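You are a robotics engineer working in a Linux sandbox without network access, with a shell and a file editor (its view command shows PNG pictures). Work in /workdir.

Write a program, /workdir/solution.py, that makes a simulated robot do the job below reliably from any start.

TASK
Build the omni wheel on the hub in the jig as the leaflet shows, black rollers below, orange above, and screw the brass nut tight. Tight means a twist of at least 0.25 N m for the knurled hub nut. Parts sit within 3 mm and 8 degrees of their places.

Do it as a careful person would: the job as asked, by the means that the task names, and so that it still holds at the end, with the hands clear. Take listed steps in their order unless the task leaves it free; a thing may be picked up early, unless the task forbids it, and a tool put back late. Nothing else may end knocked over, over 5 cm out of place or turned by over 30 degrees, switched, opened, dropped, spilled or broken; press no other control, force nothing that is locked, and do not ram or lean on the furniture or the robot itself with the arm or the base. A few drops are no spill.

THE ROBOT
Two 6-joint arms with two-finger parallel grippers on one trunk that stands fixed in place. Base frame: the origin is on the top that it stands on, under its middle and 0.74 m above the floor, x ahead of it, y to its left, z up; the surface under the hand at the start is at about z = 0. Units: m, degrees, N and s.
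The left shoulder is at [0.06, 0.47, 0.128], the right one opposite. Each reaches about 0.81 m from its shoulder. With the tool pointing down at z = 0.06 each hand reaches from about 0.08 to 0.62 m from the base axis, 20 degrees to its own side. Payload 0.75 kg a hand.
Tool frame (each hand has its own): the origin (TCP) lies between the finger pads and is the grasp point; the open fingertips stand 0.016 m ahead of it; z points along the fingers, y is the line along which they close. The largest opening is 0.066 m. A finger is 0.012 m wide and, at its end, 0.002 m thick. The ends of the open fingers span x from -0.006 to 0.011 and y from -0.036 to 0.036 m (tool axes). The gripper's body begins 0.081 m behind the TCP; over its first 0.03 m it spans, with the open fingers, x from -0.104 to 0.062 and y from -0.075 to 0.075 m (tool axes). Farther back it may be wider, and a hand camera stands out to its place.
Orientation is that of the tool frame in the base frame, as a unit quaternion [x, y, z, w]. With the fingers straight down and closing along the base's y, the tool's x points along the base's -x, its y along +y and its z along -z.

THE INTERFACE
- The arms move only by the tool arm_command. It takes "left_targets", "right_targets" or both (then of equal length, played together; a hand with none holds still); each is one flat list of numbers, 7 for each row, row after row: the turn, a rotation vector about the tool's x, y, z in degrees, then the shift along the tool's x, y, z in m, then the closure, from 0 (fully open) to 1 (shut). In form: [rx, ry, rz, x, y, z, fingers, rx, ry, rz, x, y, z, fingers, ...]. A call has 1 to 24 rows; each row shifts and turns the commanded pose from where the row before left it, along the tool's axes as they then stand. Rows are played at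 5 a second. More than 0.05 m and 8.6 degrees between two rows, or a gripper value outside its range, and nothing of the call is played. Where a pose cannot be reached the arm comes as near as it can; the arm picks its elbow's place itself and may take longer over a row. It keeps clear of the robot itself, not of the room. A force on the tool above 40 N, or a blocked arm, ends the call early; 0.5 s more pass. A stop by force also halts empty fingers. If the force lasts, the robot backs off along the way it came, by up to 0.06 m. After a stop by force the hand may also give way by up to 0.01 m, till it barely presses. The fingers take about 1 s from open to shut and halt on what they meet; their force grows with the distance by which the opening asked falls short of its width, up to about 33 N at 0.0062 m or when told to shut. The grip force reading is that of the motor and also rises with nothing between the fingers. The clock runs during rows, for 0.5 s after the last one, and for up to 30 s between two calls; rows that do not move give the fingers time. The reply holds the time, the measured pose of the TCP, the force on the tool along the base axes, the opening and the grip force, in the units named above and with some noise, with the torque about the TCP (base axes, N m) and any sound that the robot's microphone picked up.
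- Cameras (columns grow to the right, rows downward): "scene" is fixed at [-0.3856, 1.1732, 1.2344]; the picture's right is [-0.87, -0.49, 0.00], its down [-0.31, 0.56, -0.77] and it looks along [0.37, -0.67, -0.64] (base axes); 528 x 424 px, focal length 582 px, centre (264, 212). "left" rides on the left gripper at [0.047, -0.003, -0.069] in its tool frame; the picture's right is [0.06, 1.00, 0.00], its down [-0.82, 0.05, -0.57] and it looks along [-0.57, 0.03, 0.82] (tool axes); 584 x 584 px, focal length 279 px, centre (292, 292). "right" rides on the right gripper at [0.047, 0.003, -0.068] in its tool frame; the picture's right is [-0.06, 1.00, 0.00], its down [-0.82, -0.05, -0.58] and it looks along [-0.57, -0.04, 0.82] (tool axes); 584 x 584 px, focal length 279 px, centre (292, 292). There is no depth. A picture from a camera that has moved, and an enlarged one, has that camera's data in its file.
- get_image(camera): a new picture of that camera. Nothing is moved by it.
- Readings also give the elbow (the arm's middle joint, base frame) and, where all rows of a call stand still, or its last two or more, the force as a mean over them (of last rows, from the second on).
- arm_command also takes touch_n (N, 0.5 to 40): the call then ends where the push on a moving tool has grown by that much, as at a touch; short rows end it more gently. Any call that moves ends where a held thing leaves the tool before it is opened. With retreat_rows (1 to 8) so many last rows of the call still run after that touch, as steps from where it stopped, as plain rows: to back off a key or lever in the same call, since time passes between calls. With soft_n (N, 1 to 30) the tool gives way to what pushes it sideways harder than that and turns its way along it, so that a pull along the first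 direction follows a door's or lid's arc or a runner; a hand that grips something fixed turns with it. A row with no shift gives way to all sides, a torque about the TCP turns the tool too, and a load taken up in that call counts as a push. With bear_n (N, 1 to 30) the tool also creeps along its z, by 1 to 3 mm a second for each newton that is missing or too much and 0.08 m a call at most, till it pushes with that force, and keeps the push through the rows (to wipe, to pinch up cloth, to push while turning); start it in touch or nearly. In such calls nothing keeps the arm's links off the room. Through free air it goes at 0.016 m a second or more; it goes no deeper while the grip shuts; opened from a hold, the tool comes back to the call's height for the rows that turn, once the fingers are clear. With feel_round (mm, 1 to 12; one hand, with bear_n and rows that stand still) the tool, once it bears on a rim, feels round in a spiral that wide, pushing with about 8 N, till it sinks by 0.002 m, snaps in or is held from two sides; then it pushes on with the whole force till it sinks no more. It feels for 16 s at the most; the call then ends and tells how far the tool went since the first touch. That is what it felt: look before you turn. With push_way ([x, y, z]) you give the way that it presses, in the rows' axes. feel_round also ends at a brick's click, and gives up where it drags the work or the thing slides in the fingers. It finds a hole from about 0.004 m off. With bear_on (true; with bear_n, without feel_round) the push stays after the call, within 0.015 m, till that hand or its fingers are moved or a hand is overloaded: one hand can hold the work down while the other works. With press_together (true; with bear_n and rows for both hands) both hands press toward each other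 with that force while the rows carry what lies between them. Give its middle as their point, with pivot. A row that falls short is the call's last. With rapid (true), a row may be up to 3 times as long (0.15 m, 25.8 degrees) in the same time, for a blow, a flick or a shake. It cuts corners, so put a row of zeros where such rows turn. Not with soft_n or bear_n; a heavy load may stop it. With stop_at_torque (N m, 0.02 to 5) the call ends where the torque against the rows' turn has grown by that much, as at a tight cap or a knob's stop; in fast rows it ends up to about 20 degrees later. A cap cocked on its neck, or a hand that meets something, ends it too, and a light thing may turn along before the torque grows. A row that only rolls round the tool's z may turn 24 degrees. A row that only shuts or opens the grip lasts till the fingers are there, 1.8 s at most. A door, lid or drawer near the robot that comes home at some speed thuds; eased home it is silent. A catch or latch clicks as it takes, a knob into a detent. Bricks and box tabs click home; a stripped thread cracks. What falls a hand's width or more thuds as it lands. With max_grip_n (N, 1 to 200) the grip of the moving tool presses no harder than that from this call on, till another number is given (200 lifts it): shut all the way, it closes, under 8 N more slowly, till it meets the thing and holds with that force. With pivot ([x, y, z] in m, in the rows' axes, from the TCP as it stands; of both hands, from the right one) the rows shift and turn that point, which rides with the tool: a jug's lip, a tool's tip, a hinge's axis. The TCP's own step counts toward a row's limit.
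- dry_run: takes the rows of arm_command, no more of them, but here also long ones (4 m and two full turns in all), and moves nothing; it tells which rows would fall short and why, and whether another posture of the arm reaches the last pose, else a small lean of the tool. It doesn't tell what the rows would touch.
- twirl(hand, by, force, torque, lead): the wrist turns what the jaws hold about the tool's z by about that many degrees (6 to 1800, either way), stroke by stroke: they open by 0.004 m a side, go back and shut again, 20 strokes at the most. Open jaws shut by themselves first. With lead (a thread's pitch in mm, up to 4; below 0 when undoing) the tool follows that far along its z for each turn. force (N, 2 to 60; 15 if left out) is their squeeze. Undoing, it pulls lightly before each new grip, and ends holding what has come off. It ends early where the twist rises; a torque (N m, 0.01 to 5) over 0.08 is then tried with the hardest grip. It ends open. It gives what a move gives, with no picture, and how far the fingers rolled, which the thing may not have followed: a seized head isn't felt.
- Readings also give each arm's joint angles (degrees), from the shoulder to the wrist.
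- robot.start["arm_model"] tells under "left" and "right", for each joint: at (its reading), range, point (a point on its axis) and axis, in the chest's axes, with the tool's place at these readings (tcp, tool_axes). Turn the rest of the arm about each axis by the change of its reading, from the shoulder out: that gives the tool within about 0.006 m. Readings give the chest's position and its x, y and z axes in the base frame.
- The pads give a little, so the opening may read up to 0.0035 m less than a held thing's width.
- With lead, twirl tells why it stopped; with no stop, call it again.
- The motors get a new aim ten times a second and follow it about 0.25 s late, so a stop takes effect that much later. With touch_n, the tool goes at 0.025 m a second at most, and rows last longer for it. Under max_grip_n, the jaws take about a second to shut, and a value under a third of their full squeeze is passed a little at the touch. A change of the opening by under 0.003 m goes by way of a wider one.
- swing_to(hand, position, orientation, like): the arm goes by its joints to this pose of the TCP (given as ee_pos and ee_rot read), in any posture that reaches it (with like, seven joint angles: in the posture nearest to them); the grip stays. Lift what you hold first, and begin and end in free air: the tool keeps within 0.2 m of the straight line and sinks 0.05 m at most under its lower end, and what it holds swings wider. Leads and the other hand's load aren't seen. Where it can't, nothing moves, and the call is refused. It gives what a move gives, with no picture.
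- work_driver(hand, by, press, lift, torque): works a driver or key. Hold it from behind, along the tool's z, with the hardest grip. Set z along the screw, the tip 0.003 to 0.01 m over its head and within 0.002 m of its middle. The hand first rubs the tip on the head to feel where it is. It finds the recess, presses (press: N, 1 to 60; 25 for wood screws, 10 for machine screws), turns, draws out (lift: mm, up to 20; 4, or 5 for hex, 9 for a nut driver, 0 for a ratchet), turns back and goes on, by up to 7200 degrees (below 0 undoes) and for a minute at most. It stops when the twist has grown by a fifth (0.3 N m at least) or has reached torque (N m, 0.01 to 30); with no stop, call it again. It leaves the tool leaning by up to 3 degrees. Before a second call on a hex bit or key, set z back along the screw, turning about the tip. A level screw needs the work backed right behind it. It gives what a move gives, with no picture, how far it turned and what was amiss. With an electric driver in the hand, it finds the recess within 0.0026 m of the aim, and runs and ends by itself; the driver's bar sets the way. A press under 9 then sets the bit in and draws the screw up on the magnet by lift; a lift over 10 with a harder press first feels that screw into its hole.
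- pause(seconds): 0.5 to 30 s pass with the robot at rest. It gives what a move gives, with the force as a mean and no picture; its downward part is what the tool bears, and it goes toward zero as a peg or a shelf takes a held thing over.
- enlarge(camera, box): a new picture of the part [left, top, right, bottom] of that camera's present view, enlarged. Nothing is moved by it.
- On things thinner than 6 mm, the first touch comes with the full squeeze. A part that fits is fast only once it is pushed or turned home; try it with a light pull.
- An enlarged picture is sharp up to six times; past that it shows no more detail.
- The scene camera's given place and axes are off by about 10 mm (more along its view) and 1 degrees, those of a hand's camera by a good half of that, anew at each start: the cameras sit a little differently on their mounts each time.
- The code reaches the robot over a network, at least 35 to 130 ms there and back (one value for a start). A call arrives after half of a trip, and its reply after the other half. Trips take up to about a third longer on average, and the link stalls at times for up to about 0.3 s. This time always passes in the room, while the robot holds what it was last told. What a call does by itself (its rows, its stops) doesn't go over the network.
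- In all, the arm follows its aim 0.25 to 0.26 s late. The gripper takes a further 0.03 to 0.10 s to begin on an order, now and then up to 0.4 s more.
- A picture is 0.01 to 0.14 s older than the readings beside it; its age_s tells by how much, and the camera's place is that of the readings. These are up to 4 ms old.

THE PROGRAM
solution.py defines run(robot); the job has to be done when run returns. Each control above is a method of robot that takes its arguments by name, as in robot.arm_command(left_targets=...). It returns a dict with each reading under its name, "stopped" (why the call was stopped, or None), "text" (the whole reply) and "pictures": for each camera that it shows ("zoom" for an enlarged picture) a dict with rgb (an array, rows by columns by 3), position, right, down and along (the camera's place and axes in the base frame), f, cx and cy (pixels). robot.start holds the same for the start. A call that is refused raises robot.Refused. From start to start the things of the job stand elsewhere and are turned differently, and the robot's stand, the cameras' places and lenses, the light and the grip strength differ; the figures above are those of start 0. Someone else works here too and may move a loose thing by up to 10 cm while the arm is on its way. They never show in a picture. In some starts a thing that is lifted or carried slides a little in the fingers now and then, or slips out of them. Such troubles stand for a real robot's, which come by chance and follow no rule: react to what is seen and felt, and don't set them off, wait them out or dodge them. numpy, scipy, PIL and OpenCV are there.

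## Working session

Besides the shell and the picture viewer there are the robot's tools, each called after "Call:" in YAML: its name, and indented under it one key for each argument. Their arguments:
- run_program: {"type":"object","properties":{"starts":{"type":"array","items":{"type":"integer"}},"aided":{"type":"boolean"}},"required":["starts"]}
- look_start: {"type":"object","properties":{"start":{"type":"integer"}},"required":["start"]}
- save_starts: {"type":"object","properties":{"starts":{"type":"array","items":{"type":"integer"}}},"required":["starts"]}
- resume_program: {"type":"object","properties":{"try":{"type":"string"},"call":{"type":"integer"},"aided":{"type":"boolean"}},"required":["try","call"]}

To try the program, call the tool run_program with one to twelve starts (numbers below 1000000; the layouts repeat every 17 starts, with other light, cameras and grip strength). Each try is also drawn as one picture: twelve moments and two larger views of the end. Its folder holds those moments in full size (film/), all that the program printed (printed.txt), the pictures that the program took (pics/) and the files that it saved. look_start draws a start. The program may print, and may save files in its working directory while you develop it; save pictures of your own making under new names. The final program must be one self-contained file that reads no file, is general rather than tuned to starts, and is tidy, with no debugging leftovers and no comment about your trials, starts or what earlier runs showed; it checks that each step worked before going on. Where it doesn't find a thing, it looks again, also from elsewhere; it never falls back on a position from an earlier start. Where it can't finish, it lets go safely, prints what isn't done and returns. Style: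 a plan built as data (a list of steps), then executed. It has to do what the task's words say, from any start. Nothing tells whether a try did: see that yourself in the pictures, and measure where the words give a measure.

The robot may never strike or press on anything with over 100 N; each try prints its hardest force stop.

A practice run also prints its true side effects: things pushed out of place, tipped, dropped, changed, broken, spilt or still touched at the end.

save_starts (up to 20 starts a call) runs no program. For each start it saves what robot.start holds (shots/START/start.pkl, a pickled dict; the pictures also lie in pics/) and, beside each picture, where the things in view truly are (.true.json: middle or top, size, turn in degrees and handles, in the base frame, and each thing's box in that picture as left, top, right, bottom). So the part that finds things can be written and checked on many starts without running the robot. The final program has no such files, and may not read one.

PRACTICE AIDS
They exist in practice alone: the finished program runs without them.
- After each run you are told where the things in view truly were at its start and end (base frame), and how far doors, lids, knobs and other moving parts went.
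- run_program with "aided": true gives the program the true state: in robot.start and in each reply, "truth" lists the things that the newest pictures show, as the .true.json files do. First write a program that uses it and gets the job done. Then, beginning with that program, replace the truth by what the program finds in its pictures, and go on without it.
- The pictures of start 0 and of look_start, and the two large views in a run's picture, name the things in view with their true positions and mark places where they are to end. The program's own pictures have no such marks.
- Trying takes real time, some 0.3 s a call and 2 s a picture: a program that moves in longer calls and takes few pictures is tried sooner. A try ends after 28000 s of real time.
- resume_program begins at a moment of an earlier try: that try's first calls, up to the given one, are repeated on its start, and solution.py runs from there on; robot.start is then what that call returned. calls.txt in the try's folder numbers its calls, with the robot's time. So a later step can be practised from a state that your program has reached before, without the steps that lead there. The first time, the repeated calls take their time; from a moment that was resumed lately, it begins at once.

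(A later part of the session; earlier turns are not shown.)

Call:
run_program:
  starts: [3,5,10,11]

```text
start 3: the program ran to its end; ended at 685 s after 344 calls; force stops 0; side effects: none; picture: runs/030_start3/film.png
truly, at the start (base frame, m): slotted plate middle [0.179, 0.275, 0.006], turned -16.0 degrees; middle plate middle [0.137, 0.026, 0.015], turned 0.0 degrees; cover plate middle [0.581, -0.131, 0.006], turned -104.0 degrees; wheel roller middle [0.349, 0.312, 0.013], turned 113.0 degrees; wheel roller middle [0.461, 0.317, 0.013], turned -31.0 degrees; wheel roller middle [0.411, 0.582, 0.013], turned 30.0 degrees; wheel roller middle [0.472, 0.245, 0.013], turned -59.0 degrees; wheel roller middle [0.383, 0.171, 0.013], turned 61.0 degrees; wheel roller middle [0.478, 0.437, 0.013], turned 117.0 degrees; wheel roller middle [0.06, -0.272, 0.013], turned 40.0 degrees; wheel roller middle [0.329, -0.4, 0.013], turned 84.0 degrees; wheel roller middle [0.305, -0.046, 0.013], turned 91.0 degrees; wheel roller middle [0.446, -0.365, 0.013], turned -84.0 degrees; wheel roller middle [0.132, -0.277, 0.013], turned -39.0 degrees; wheel roller middle [0.425, -0.013, 0.013], turned -69.0 degrees; knurled hub nut middle [0.47, 0.516, 0.007], turned -81.0 degrees
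truly, at the end (base frame, m): slotted plate middle [0.33, 0.09, 0.041], turned -32.0 degrees; middle plate middle [0.33, 0.09, 0.062], turned 27.0 degrees; cover plate middle [0.33, 0.09, 0.083], turned -32.0 degrees; wheel roller middle [0.277, 0.123, 0.044], turned 58.0 degrees; wheel roller middle [0.275, 0.06, 0.044], turned -62.0 degrees; wheel roller middle [0.332, 0.152, 0.044], turned -2.0 degrees; wheel roller middle [0.383, 0.056, 0.044], turned 58.0 degrees; wheel roller middle [0.385, 0.119, 0.044], turned -62.0 degrees; wheel roller middle [0.328, 0.027, 0.044], turned -2.0 degrees; wheel roller middle [0.296, 0.038, 0.074], turned 147.0 degrees; wheel roller middle [0.359, 0.034, 0.074], turned 27.0 degrees; wheel roller middle [0.302, 0.146, 0.074], turned 27.0 degrees; wheel roller middle [0.364, 0.143, 0.074], turned -33.0 degrees; wheel roller middle [0.393, 0.088, 0.074], turned 87.0 degrees; wheel roller middle [0.268, 0.094, 0.074], turned -93.0 degrees; knurled hub nut middle [0.33, 0.09, 0.096], turned -39.0 degrees
The nut is down and took a twist of 0.54 N m.
The wheel is built and the nut is tight.
real 1014 s

start 5: the program ran to its end; ended at 723 s after 361 calls; force stops 0; side effects: none; picture: runs/030_start5/film.png
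truly, at the start (base frame, m): slotted plate middle [0.213, 0.189, 0.006], turned -171.0 degrees; middle plate middle [0.177, -0.058, 0.015], turned 120.0 degrees; cover plate middle [0.455, -0.145, 0.006], turned -78.0 degrees; wheel roller middle [0.286, 0.546, 0.013], turned 35.0 degrees; wheel roller middle [0.524, 0.457, 0.013], turned -103.0 degrees; wheel roller middle [0.331, 0.315, 0.021], turned -17.0 degrees; wheel roller middle [0.067, 0.336, 0.013], turned 132.0 degrees; wheel roller middle [0.405, 0.23, 0.013], turned 180.0 degrees; wheel roller middle [0.385, 0.147, 0.013], turned 158.0 degrees; wheel roller middle [0.393, -0.336, 0.013], turned 112.0 degrees; wheel roller middle [0.549, -0.302, 0.013], turned -178.0 degrees; wheel roller middle [0.237, -0.385, 0.013], turned 156.0 degrees; wheel roller middle [0.201, -0.255, 0.021], turned 114.0 degrees; wheel roller middle [0.423, -0.026, 0.013], turned 15.0 degrees; wheel roller middle [0.298, -0.416, 0.013], turned -91.0 degrees; knurled hub nut middle [0.484, 0.049, 0.007], turned -158.0 degrees
truly, at the end (base frame, m): slotted plate middle [0.33, 0.04, 0.041], turned 148.0 degrees; middle plate middle [0.33, 0.04, 0.062], turned 147.0 degrees; cover plate middle [0.33, 0.04, 0.083], turned -151.0 degrees; wheel roller middle [0.275, 0.011, 0.044], turned -62.0 degrees; wheel roller middle [0.383, 0.007, 0.044], turned 58.0 degrees; wheel roller middle [0.332, 0.102, 0.044], turned -2.0 degrees; wheel roller middle [0.386, 0.069, 0.044], turned -61.0 degrees; wheel roller middle [0.328, -0.023, 0.044], turned 178.0 degrees; wheel roller middle [0.277, 0.073, 0.044], turned 58.0 degrees; wheel roller middle [0.393, 0.037, 0.074], turned 87.0 degrees; wheel roller middle [0.301, 0.096, 0.074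], turned -153.0 degrees; wheel roller middle [0.296, -0.013, 0.074], turned -33.0 degrees; wheel roller middle [0.267, 0.043, 0.074], turned 87.0 degrees; wheel roller middle [0.364, 0.093, 0.074], turned -32.0 degrees; wheel roller middle [0.359, -0.016, 0.074], turned -153.0 degrees; knurled hub nut middle [0.33, 0.04, 0.096], turned -173.0 degrees
The nut is down and took a twist of 0.63 N m.
The wheel is built and the nut is tight.
real 1061 s

start 10: the program ran to its end; ended at 843 s after 428 calls; force stops 0; side effects: none; picture: runs/030_start10/film.png
truly, at the start (base frame, m): slotted plate middle [0.188, 0.254, 0.006], turned 105.0 degrees; middle plate middle [0.158, 0.05, 0.015], turned -30.0 degrees; cover plate middle [0.494, -0.099, 0.006], turned -172.0 degrees; wheel roller middle [0.416, 0.428, 0.017], turned -16.0 degrees; wheel roller middle [0.344, 0.327, 0.013], turned 149.0 degrees; wheel roller middle [0.253, 0.616, 0.013], turned -76.0 degrees; wheel roller middle [0.467, 0.284, 0.013], turned 110.0 degrees; wheel roller middle [0.469, 0.361, 0.013], turned -25.0 degrees; wheel roller middle [0.377, 0.151, 0.014], turned 25.0 degrees; wheel roller middle [0.092, -0.198, 0.013], turned -30.0 degrees; wheel roller middle [0.355, -0.398, 0.013], turned 101.0 degrees; wheel roller middle [0.51, -0.23, 0.013], turned 133.0 degrees; wheel roller middle [0.195, -0.163, 0.013], turned -35.0 degrees; wheel roller middle [0.447, -0.308, 0.013], turned -101.0 degrees; wheel roller middle [0.123, -0.31, 0.013], turned -101.0 degrees; knurled hub nut middle [0.422, 0.215, 0.007], turned -101.0 degrees
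truly, at the end (base frame, m): slotted plate middle [0.33, 0.09, 0.041], turned 88.0 degrees; middle plate middle [0.33, 0.09, 0.062], turned 27.0 degrees; cover plate middle [0.33, 0.09, 0.083], turned 148.0 degrees; wheel roller middle [0.386, 0.119, 0.044], turned 118.0 degrees; wheel roller middle [0.277, 0.123, 0.044], turned 58.0 degrees; wheel roller middle [0.274, 0.061, 0.044], turned 118.0 degrees; wheel roller middle [0.327, 0.027, 0.044], turned -2.0 degrees; wheel roller middle [0.383, 0.057, 0.044], turned 58.0 degrees; wheel roller middle [0.332, 0.153, 0.044], turned -2.0 degrees; wheel roller middle [0.359, 0.034, 0.074], turned -152.0 degrees; wheel roller middle [0.392, 0.086, 0.074], turned -93.0 degrees; wheel roller middle [0.364, 0.143, 0.074], turned -32.0 degrees; wheel roller middle [0.301, 0.145, 0.074], turned 27.0 degrees; wheel roller middle [0.296, 0.037, 0.074], turned -33.0 degrees; wheel roller middle [0.267, 0.093, 0.074], turned 87.0 degrees; knurled hub nut middle [0.33, 0.09, 0.096], turned 9.0 degrees
The nut is down and took a twist of 0.58 N m.
The wheel is built and the nut is tight.
real 1260 s

start 11: the program ran to its end; ended at 842 s after 408 calls; force stops 0; side effects: none; picture: runs/030_start11/film.png
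truly, at the start (base frame, m): slotted plate middle [0.366, 0.234, 0.006], turned -88.0 degrees; middle plate middle [0.271, -0.098, 0.015], turned 179.0 degrees; cover plate middle [0.563, -0.188, 0.006], turned 178.0 degrees; wheel roller middle [0.517, 0.537, 0.013], turned 156.0 degrees; wheel roller middle [0.295, 0.295, 0.013], turned -180.0 degrees; wheel roller middle [0.433, 0.589, 0.013], turned -130.0 degrees; wheel roller middle [0.203, 0.047, 0.013], turned -17.0 degrees; wheel roller middle [0.084, 0.321, 0.013], turned 74.0 degrees; wheel roller middle [0.424, 0.382, 0.021], turned 122.0 degrees; wheel roller middle [0.036, -0.224, 0.013], turned -172.0 degrees; wheel roller middle [0.355, -0.386, 0.013], turned 86.0 degrees; wheel roller middle [0.416, -0.035, 0.013], turned -18.0 degrees; wheel roller middle [0.108, -0.011, 0.013], turned 160.0 degrees; wheel roller middle [0.185, -0.38, 0.013], turned 121.0 degrees; wheel roller middle [0.494, -0.053, 0.013], turned -34.0 degrees; knurled hub nut middle [0.423, 0.064, 0.007], turned 4.0 degrees
truly, at the end (base frame, m): slotted plate middle [0.33, 0.09, 0.041], turned 148.0 degrees; middle plate middle [0.33, 0.09, 0.062], turned 87.0 degrees; cover plate middle [0.33, 0.09, 0.083], turned -92.0 degrees; wheel roller middle [0.383, 0.057, 0.044], turned -122.0 degrees; wheel roller middle [0.277, 0.123, 0.044], turned 58.0 degrees; wheel roller middle [0.332, 0.152, 0.044], turned 178.0 degrees; wheel roller middle [0.275, 0.061, 0.044], turned 118.0 degrees; wheel roller middle [0.385, 0.119, 0.044], turned 118.0 degrees; wheel roller middle [0.327, 0.028, 0.044], turned -2.0 degrees; wheel roller middle [0.359, 0.034, 0.074], turned -153.0 degrees; wheel roller middle [0.267, 0.094, 0.074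], turned 87.0 degrees; wheel roller middle [0.296, 0.038, 0.074], turned 147.0 degrees; wheel roller middle [0.302, 0.146, 0.074], turned -153.0 degrees; wheel roller middle [0.365, 0.143, 0.074], turned -33.0 degrees; wheel roller middle [0.393, 0.087, 0.074], turned 86.0 degrees; knurled hub nut middle [0.33, 0.09, 0.096], turned 176.0 degrees
Mishap: the orange part cannot be taken as planned
The nut is down and took a twist of 0.58 N m.
The wheel is built and the nut is tight.
real 1233 s
```

```bash
cd /workdir; ls; ls src; wc -l src/*.py; ls -d */ | head -50
```

```text
build.sh
data
dev.py
edit.py
exp.py
exp_dry.py
exp_nut.py
exp_survey.py
fit0.py
lib.py
mk.sh
offline.py
pics
resume.py
runs
shapefit.py
shots
show.py
solution.py
src
start0
states
t1.py
t10.py
t11.py
t12.py
t13.py
t14.py
t15.py
t16.py
t17.py
t18.py
t19.py
t2.py
t20.py
t21.py
t22.py
t22b.py
t23.py
t24.py
t25.py
t26.py
t27.py
t28.py
t29.py
t3.py
t30.py
t31.py
t32.py
t33.py
t34.py
t35.py
t36.py
t37.py
t38.py
t39.py
t4.py
t40.py
t41.py
t42.py
t43.py
t44.py
t45.py
t46.py
t47.py
t48.py
t49.py
t5.py
t6.py
t7.py
t8.py
t9.py
tmp
tools.py
xlib.py
a_base.py
b_shapes.py
c_vision.py
d_parts.py
e_kin.py
f_arm.py
g_sight.py
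h_world.py
i_plan.py
j_steps.py
k_plan.py
   86 src/a_base.py
  180 src/b_shapes.py
  128 src/c_vision.py
   71 src/d_parts.py
   50 src/e_kin.py
  172 src/f_arm.py
  254 src/g_sight.py
  218 src/h_world.py
  276 src/i_plan.py
  498 src/j_steps.py
   53 src/k_plan.py
 1986 total
data/
pics/
runs/
shots/
src/
start0/
states/
tmp/
```

```bash
cd /workdir; cat src/a_base.py src/b_shapes.py src/c_vision.py src/d_parts.py
```

```text
from dataclasses import dataclass, field
from functools import lru_cache
from heapq import heappop, heappush
from itertools import product

import cv2
import numpy as np
from scipy.optimize import least_squares
from scipy.spatial.transform import Rotation

MM = 0.001
EX, EY, EZ = np.eye(3)


# ---------------------------------------------------------------- geometry

def turn(axis, degrees):
    """Rotation matrix about a unit axis."""
    return cv2.Rodrigues(np.asarray(axis, float) * np.radians(degrees))[0]


def pose(rot=None, pos=(0, 0, 0)):
    out = np.eye(4)
    if rot is not None:
        out[:3, :3] = rot
    out[:3, 3] = pos
    return out


def shift(x=0.0, y=0.0, z=0.0):
    return pose(None, (x, y, z))


def spin(axis, degrees):
    return pose(turn(axis, degrees))


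def inv(T):
    return pose(T[:3, :3].T, -T[:3, :3].T @ T[:3, 3])


def apply(T, points):
    return np.asarray(points) @ T[:3, :3].T + T[:3, 3]


def rotvec(rot):
    return cv2.Rodrigues(np.ascontiguousarray(rot[:3, :3]))[0][:, 0]


def twist(v):
    """Pose from a shift (m) and a rotation vector (rad)."""
    return pose(cv2.Rodrigues(np.array(v[3:], float))[0], v[:3])


def untwist(T):
    return np.concatenate([T[:3, 3], rotvec(T)])


def norm(v):
    return float(np.linalg.norm(v))


def unit(v):
    return v / (np.linalg.norm(v, axis=-1, keepdims=True) + 1e-12)


def angle_of(rot):
    return float(np.degrees(norm(rotvec(rot))))


def heading(v):
    return float(np.degrees(np.arctan2(v[1], v[0])))


def wrap(degrees, period=360.0):
    return (degrees + period / 2) % period - period / 2


def rotation_between(a, b):
    axis = np.cross(a, b)
    return turn(unit(axis), np.degrees(np.arctan2(norm(axis), np.dot(a, b))))


def spread(*sigmas):
    """Standard deviations of a pose, from three in mm and three in degrees."""
    return np.concatenate([np.array(sigmas[:3]) * MM, np.radians(sigmas[3:])])


# ---------------------------------------------------------------- shapes of the parts

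RIM = 73.5 * MM
SKIN_STEP = 5 * MM
SLOT_MID, SLOT_HALF, SLOT_END = 63.05 * MM, 2.5 * MM, 26.2 * MM


def ring(radius, corners=48, start=0.0):
    a = np.radians(start) + np.arange(corners) * 2 * np.pi / corners
    return radius * np.stack([np.cos(a), np.sin(a)], 1)


def hexagon(flat):
    """Hexagon with a flat side toward x."""
    return ring(flat / np.cos(np.pi / 6), 6, 30.0)


def star(first_pocket, pocket, slotted):
    """Outline of a plate with six roller pockets; `pocket` gives two corners of one, in mm."""
    side = [*np.array(pocket) * MM]
    half = side[1][1]
    if slotted:
        near, far = SLOT_MID - SLOT_HALF, SLOT_MID + SLOT_HALF
        side += [(near, half), (near, SLOT_END), (far, SLOT_END), (far, half)]
    a = np.arcsin(half / RIM)
    arc = [(RIM * np.cos(t), RIM * np.sin(t)) for t in np.linspace(a, np.pi / 3 - a, 5)]
    back = np.array(side[::-1]) * (1, -1) @ turn(EZ, 60)[:2, :2].T
    sector = np.vstack([side, arc, back])
    return np.vstack([sector @ turn(EZ, first_pocket + 60 * k)[:2, :2].T for k in range(6)])


def along_outline(outline, step):
    """Evenly spaced points on a closed outline, clear of its corners, with their directions."""
    points, ways = [], []
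    for a, b in zip(outline, np.roll(outline, -1, 0)):
        count = max(1, int(round(norm(b - a) / step)))
        points.append(a + (np.arange(count)[:, None] + 0.75) / (count + 0.5) * (b - a))
        ways.append(np.tile(unit(b - a), (count, 1)))
    return np.vstack(points), np.vstack(ways)


def lifted(flat, z):
    return np.column_stack([flat, np.full(len(flat), z)])


class Prism:
    """An outline, with or without a hole, drawn up from one height to another."""
    CELL = 0.25 * MM

    def __init__(self, outline, low, high, hole=None, step=2.5 * MM, foot=False):
        self.low, self.high, self.outline = low, high, outline
        loops = [outline] if hole is None else [outline, hole[::-1]]
        points, ways = (np.vstack(v) for v in zip(*(along_outline(k, step) for k in loops)))
        self.points, self.ways = lifted(points, high), lifted(ways, 0.0)
        self.outward = np.cross(self.ways, EZ)
        self.foot = foot
        self.reach = np.abs(outline).max() + 2 * MM
        size = int(2 * self.reach / self.CELL) + 1
        solid = np.zeros((size, size), np.uint8)
        for loop, value in zip(loops, (1, 0)):
            cv2.fillPoly(solid, [np.int32((loop + self.reach) / self.CELL * 16)], value, shift=4)
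        self.solid = cv2.erode(solid, np.ones((3, 3), np.uint8)).astype(bool)

    def edges(self, eye):
        points, ways = self.points, self.ways
        if self.foot:
            facing = np.einsum("ij,ij->i", self.outward, unit(eye - points)) > 0.1
            points = np.vstack([points, points[facing] - EZ * (self.high - self.low)])
            ways = np.vstack([ways, ways[facing]])
        return points, ways

    def hides(self, points, eye):
        ray = eye - points
        rise = np.maximum(ray[:, 2], 1e-6)
        first = np.clip((self.low - points[:, 2]) / rise, 0, 1)
        last = np.clip((self.high - 0.2 * MM - points[:, 2]) / rise, 0, 1)
        part = first[:, None] + (last - first)[:, None] * np.linspace(0.05, 1, 8)
        flat = points[:, None, :2] + part[..., None] * ray[:, None, :2]
        cell = np.clip(np.rint((flat + self.reach) / self.CELL).astype(int), 0, len(self.solid) - 1)
        return self.solid[cell[..., 1], cell[..., 0]].any(1) & (last > first)

    def skin(self):
        step = int(SKIN_STEP / self.CELL)
        face = np.argwhere(self.solid[::step, ::step])[:, ::-1] * step * self.CELL - self.reach
        return np.vstack([self.points, lifted(self.points[::2, :2], self.low), lifted(face, self.high)])


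class Lathe:
    """A round body about z, from (height, radius) pairs; `rims` are its sharp circles, likewise."""

    def __init__(self, profile, rims, step=2.0 * MM, bore=0.0):
        self.z, self.r = np.array(profile, float).T
        self.bore = bore
        count = max(2, int(round((self.z[-1] - self.z[0]) / step)))
        self.stations = self.z[0] + (np.arange(count) + 0.5) / count * (self.z[-1] - self.z[0])
        circles = [ring(r, max(8, int(2 * np.pi * r / step))) for _, r in rims]
        self.points = np.vstack([lifted(c, z) for c, (z, _) in zip(circles, rims)] + [np.zeros((0, 3))])
        self.ways = unit(np.cross(EZ, self.points))

    def radius(self, z):
        return np.interp(z, self.z, self.r, left=0.0, right=0.0)

    def edges(self, eye):
        z, tiny = self.stations, 0.2 * MM
        r = self.radius(z)
        slope = (self.radius(z + tiny) - self.radius(z - tiny)) / (2 * tiny)
        cosine = (r + slope * (eye[2] - z)) / max(norm(eye[:2]), 1e-9)
        z, r, slope, cosine = (v[np.abs(cosine) < 0.98] for v in (z, r, slope, cosine))
        points, ways = [self.points], [self.ways]
        for side in (1, -1):
            a = np.arctan2(eye[1], eye[0]) + side * np.arccos(cosine)
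            points.append(np.column_stack([r * np.cos(a), r * np.sin(a), z]))
            ways.append(unit(np.column_stack([slope * np.cos(a), slope * np.sin(a), np.ones(len(a))])))
        return np.vstack(points), np.vstack(ways)

    def hides(self, points, eye):
        way = unit(eye - points)
        size = np.hypot(self.r.max(), (self.z[-1] - self.z[0]) / 2)
        nearest = np.einsum("ij,ij->i", EZ * (self.z[0] + self.z[-1]) / 2 - points, way)
        first = np.maximum(nearest - size, 0.0)
        last = np.maximum(nearest + size, first)
        length = first[:, None] + (last - first)[:, None] * np.linspace(0.0, 1.0, 28) ** 1.3
        probe = points[:, None] + (length[..., None] + 0.4 * MM) * way[:, None]
        away = np.hypot(probe[..., 0], probe[..., 1])
        return ((away < self.radius(probe[..., 2]) - 0.08 * MM) & (away >= self.bore)).any(1)

    def skin(self):
        heights = np.linspace(self.z[0], self.z[-1], int((self.z[-1] - self.z[0]) / SKIN_STEP) + 2)
        return np.vstack([lifted(ring(r, int(2 * np.pi * r / SKIN_STEP) + 3), z)
                          for z, r in zip(heights, self.radius(heights))])


class Wire:
    """Straight edges that hide nothing."""

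    def __init__(self, lines, step=1.5 * MM):
        points, ways = [], []
        for a, b in np.array(lines, float):
            count = max(1, int(round(norm(b - a) / step)))
            points.append(a + (np.arange(count)[:, None] + 1.0) / (count + 1) * (b - a))
            ways.append(np.tile(unit(b - a), (count, 1)))
        self.points, self.ways = np.vstack(points), np.vstack(ways)

    def edges(self, eye):
        return self.points, self.ways

    def hides(self, points, eye):
        return np.zeros(len(points), bool)

    def skin(self):
        return self.points


class Group:
    """Shapes at fixed places; those in `covers` hide edges but add none."""

    def __init__(self, parts, covers=()):
        def placed(items):
            return [p if isinstance(p, tuple) else (p, np.eye(4)) for p in items]
        self.parts, self.covers = placed(parts), placed(covers)

    def edges(self, eye):
        all_points, all_ways = [], []
        for shape, T in self.parts:
            points, ways = shape.edges(apply(inv(T), eye))
            all_points.append(apply(T, points))
            all_ways.append(ways @ T[:3, :3].T)
        return np.vstack(all_points), np.vstack(all_ways)

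    def hides(self, points, eye):
        hidden = np.zeros(len(points), bool)
        for shape, T in self.parts + self.covers:
            back = inv(T)
            hidden |= shape.hides(apply(back, points), apply(back, eye))
        return hidden

    def skin(self):
        return np.vstack([apply(T, shape.skin()) for shape, T in self.parts])


# ---------------------------------------------------------------- pictures and edge fitting

class Picture:
    """A camera picture. Poses fitted in it are in the camera's frame (right, down, along)."""

    def __init__(self, data):
        self.rgb = np.asarray(data["rgb"])
        self.f, self.centre = float(data["f"]), np.array([data["cx"], data["cy"]], float) - 0.5
        self.size = np.array(self.rgb.shape[1::-1])
        axes = np.column_stack([data["right"], data["down"], data["along"]])
        self.stated = pose(Rotation.from_matrix(axes).as_matrix(), data["position"])
        self.tone = np.sqrt(cv2.GaussianBlur(self.rgb.astype(np.float32), (0, 0), 0.8) + 6.0)
        self.blind = np.zeros(self.rgb.shape[:2], bool)

    def pixels(self, points):
        return points[..., :2] / np.maximum(points[..., 2:], 1e-3) * self.f + self.centre

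    def rays(self, pixels):
        flat = (np.asarray(pixels, float) - self.centre) / self.f
        return np.concatenate([flat, np.ones(flat.shape[:-1] + (1,))], -1)

    def shows(self, pixels, border=3):
        inside = ((pixels >= border) & (pixels <= self.size - 1 - border)).all(-1)
        cell = np.clip(np.rint(pixels).astype(int), 0, self.size - 1)
        return inside & ~self.blind[cell[..., 1], cell[..., 0]]

    def read(self, image, pixels):
        pixels = pixels.astype(np.float32)
        return cv2.remap(image, pixels[..., 0], pixels[..., 1], cv2.INTER_LINEAR, borderMode=cv2.BORDER_REPLICATE)

    @lru_cache(maxsize=3)
    def slopes(self, blur):
        """Edge strength, capped and blurred, for each of eight edge directions."""
        gx, gy = (cv2.Sobel(self.tone, cv2.CV_32F, *d, scale=0.125) for d in ((1, 0), (0, 1)))
        xx, yy, xy = (cv2.transform(v, np.ones((1, 3))) for v in (gx * gx, gy * gy, gx * gy))
        level = (xx + yy) / (xx + yy + 0.2 ** 2) * ~self.blind
        size = np.hypot(2 * xy, xx - yy) + 1e-9
        cosine, sine = (xx - yy) / size, 2 * xy / size
        layers = (np.maximum(cosine * float(np.cos(a)) + sine * float(np.sin(a)), 0) for a in np.arange(8) * np.pi / 4)
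        return np.stack([cv2.GaussianBlur(level * (layer * layer - 0.25), (0, 0), blur) for layer in layers])


def visible_edges(pic, shape, T, covers=(), most=900):
    """Edge points of a shape that the picture shows: own frame, pixels, and pixel normals."""
    eye = inv(T)[:3, 3]
    points, ways = shape.edges(eye)
    seen = apply(T, points)
    pixels = pic.pixels(seen)
    shown = np.flatnonzero(pic.shows(pixels) & (seen[:, 2] > 0.02))
    points, ways, seen, pixels = (v[shown[::len(shown) // most + 1]] for v in (points, ways, seen, pixels))
    keep = ~shape.hides(points, eye)
    for cover, place in covers:
        keep[keep] = ~cover.hides(apply(inv(place), seen[keep]), inv(place)[:3, 3])
    run = unit(pic.pixels(apply(T, points + 1e-4 * ways)) - pixels)[keep]
    return points[keep], pixels[keep], np.column_stack([-run[:, 1], run[:, 0]])


def edge_offsets(pic, pixels, normals, reach):
    """Edges met along each normal: their offsets (px) and strengths, the strongest five."""
    steps = np.arange(-int(reach) - 2, int(reach) + 3, dtype=float)
    line = pixels[:, None] + steps[None, :, None] * normals[:, None]
    side = normals[:, None, ::-1] * (1, -1)
    tone = sum(pic.read(pic.tone, line + k * side) for k in (-1.5, 0.0, 1.5)) / 3
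    slope = np.linalg.norm(tone[:, 2:] - tone[:, :-2], axis=2) / 2
    before, here, after = slope[:, :-2], slope[:, 1:-1], slope[:, 2:]
    peak = (here > before) & (here >= after) & pic.shows(line[:, 2:-2], 1)
    offset = steps[2:-2] + np.clip(0.5 * (before - after) / np.minimum(before - 2 * here + after, -1e-6), -0.5, 0.5)
    strength = np.where(peak & (here > 0.06), here ** 2 / (here ** 2 + 0.22 ** 2), 0.0)
    best = np.argsort(-strength, axis=1)[:, :5]
    return np.take_along_axis(offset, best, 1), np.take_along_axis(strength, best, 1)


class Fit:
    def __init__(self, T, score=0.0, count=0, info=None):
        self.T, self.score, self.count = T, score, count
        self.info = np.zeros((6, 6)) if info is None else info


def slide(pic, shape, T, reach, covers=()):
    """Move a shape across the picture, by up to `reach` metres, to where its edges match best."""
    points, pixels, normals = visible_edges(pic, shape, T, covers, 200)
    if len(points) < 8:
        return Fit(T)
    middle = apply(T, points.mean(0))
    radius = reach * pic.f / middle[2]
    step = max(1, int(radius / 14))
    layers = pic.slopes(max(1.5, float(step)))
    way = np.rint(np.arctan2(normals[:, 1], normals[:, 0]) / np.pi * 8).astype(int) % 8
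    grid = np.arange(-int(radius / step + 1), int(radius / step + 1) + 1) * step
    cell = np.rint(pixels).astype(int)
    cols = np.clip(cell[:, :1] + grid, 0, pic.size[0] - 1)
    rows = np.clip(cell[:, 1:] + grid, 0, pic.size[1] - 1)
    match = layers[way[:, None, None], rows[:, :, None], cols[:, None, :]].mean(0)
    match *= 1 - 0.15 * (grid[:, None] ** 2 + grid[None] ** 2) / grid[-1] ** 2
    row, col = np.unravel_index(match.argmax(), match.shape)
    move = np.array([grid[col], grid[row], 0.0]) * middle[2] / pic.f
    return Fit(pose(T[:3, :3], T[:3, 3] + move), float(match.max()), len(points))


def refine(pic, shape, T, sigma, reach=2.5 * MM, covers=(), prior=None):
    """Fit a shape's edges to the picture's, held to the prior pose by `sigma` (own frame)."""
    prior = T if prior is None else prior
    stiff = np.diag(1 / np.asarray(sigma) ** 2)
    fit = Fit(T)
    for shrink in (1.0, 0.6, 0.35, 0.2, 0.0, 0.0):
        points, pixels, normals = visible_edges(pic, shape, T, covers, 300 if shrink else 900)
        if len(points) < 8:
            return Fit(T)
        scale = pic.f / np.median(apply(T, points)[:, 2])
        fine = max(0.9, 0.25 * MM * scale)
        width = max(fine, shrink * reach * scale)
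        offsets, strength = edge_offsets(pic, pixels, normals, 2.5 * width)
        for _ in range(3):
            seen = apply(T, points)
            miss = offsets - np.einsum("ij,ij->i", pic.pixels(seen) - pixels, normals)[:, None]
            like = strength * np.exp(-0.5 * (miss / width) ** 2)
            pick = like.argmax(1)[:, None]
            miss, weight = np.take_along_axis(miss, pick, 1)[:, 0], like.max(1)
            pull = np.column_stack([normals, -np.einsum("ij,ij->i", normals, seen[:, :2] / seen[:, 2:])])
            pull = (pull * pic.f / seen[:, 2:]) @ T[:3, :3]
            jac = np.hstack([pull, np.cross(points, pull)])
            info = (jac.T * weight) @ jac / (4 * width ** 2)
            push = jac.T @ (weight * miss) / (4 * width ** 2) + stiff @ untwist(inv(T) @ prior)
            T = T @ twist(np.linalg.solve(info + stiff, push))
        fit = Fit(T, float(weight.mean()), len(points), info)
    return fit


# ---------------------------------------------------------------- models of the parts

ROLLER_RADIUS, NUT_HEIGHT = 12.7 * MM, 14 * MM
SLOT_DEPTH = 5 * MM
FLANGE_TOP, HEX_TOP, STUD_TOP = 35 * MM, 89 * MM, 104.9 * MM
PAD = np.array([3.5, 0.0, 0.0]) * MM


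def millimetres(values):
    return np.array(values, float) * MM


def plate_layer(first_pocket, slotted, low, high):
    outline = star(first_pocket, [(34, 11), (48, 19 if slotted else 20)], slotted)
    return Prism(outline, low * MM, high * MM, hexagon(13.3 * MM))


def roller_shape():
    """A barrel with a pin through it, along x."""
    along = np.linspace(-18, 18, 13)
    barrel = millimetres(np.column_stack([along, 12.7 - 2.45 * (along / 18) ** 2]))
    parts = [Lathe(barrel, barrel[[0, -1]])]
    parts += [Lathe(millimetres([(a, 1.9), (b, 1.9)]), millimetres([(end, 1.9)]))
              for a, b, end in ((18, 25, 25), (-25, -18, -25))]
    return Group([(part, spin(EY, 90)) for part in parts])


def jig_shape():
    """The jig with the hub in it; x is along its foot plate and square to two flats of the hub."""
    foot = millimetres([(59.4, 34.6), (-59.4, 34.6), (-59.4, -34.6), (59.4, -34.6)])
    corners = hexagon(13.05 * MM)
    return Group([Prism(foot, 0.0, 5.6 * MM, step=3 * MM),
                  Lathe(millimetres([(5.6, 30), (30.5, 30)]), millimetres([(30.5, 30)])),
                  Lathe(millimetres([(30.5, 25.1), (34.6, 25.1)]), millimetres([(34.6, 25.1)])),
                  Prism(corners, FLANGE_TOP, 86.75 * MM, step=2 * MM),
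                  Prism(hexagon(11 * MM), 86.75 * MM, HEX_TOP, step=2 * MM),
                  Wire([[(*c, FLANGE_TOP), (*c, 86.75 * MM)] for c in corners], 3 * MM),
                  Lathe(millimetres([(89, 9.93), (102.9, 9.93), (104.9, 7.95)]),
                        millimetres([(102.9, 9.93), (104.9, 7.95)]))])


def finger_edges(opening):
    """The outline of both fingertips as the hand's camera sees it, in the tool frame."""
    lines = millimetres([[(8.8, 1.4, 15.5), (14.3, 13.6, -12)], [(8.8, 0, 15.5), (8.8, 1.4, 15.5)],
                         [(8.8, 0, 15.5), (-1.2, 0, 15.5)], [(-1.2, 0, 15.5), (-17.6, 4.6, -30)]])
    lines += EY * opening / 2
    return Wire(np.vstack([lines, lines * (1, -1, 1)]), 0.8 * MM)


def finger_corners(opening):
    """Corner points of each finger, in the tool frame."""
    one = millimetres([(8.8, 0, 15.5), (8.8, 1.4, 15.5), (-1.2, 0, 15.5), (14.3, 13.6, -12), (-17.6, 4.6, -30),
                       (-25, 7, -45), (21, 8, -45), (21, 25, -33), (-25, 25, -33), (21, 65, -55), (-25, 65, -55),
                       (-25, 10, -72), (-25, 65, -72)])
    one += EY * opening / 2
    return one, one * (1, -1, 1)


SHAPES = {
    "jig": jig_shape(),
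    "blue": Group([plate_layer(0, True, 0, 12)]),
    "white": Group([plate_layer(0, False, 0, 12), plate_layer(30, True, 12, 30)]),
    "green": Group([plate_layer(30, False, 0, 12)]),
    "black": roller_shape(),
    "orange": roller_shape(),
    "nut": Lathe(millimetres([(0, 20.7), (13, 20.7), (14, 20.1)]),
                 millimetres([(0, 20.7), (14, 20.1), (14, 10.4)]), bore=10.4 * MM),
}
SKINS = {kind: shape.skin() for kind, shape in SHAPES.items()}
```

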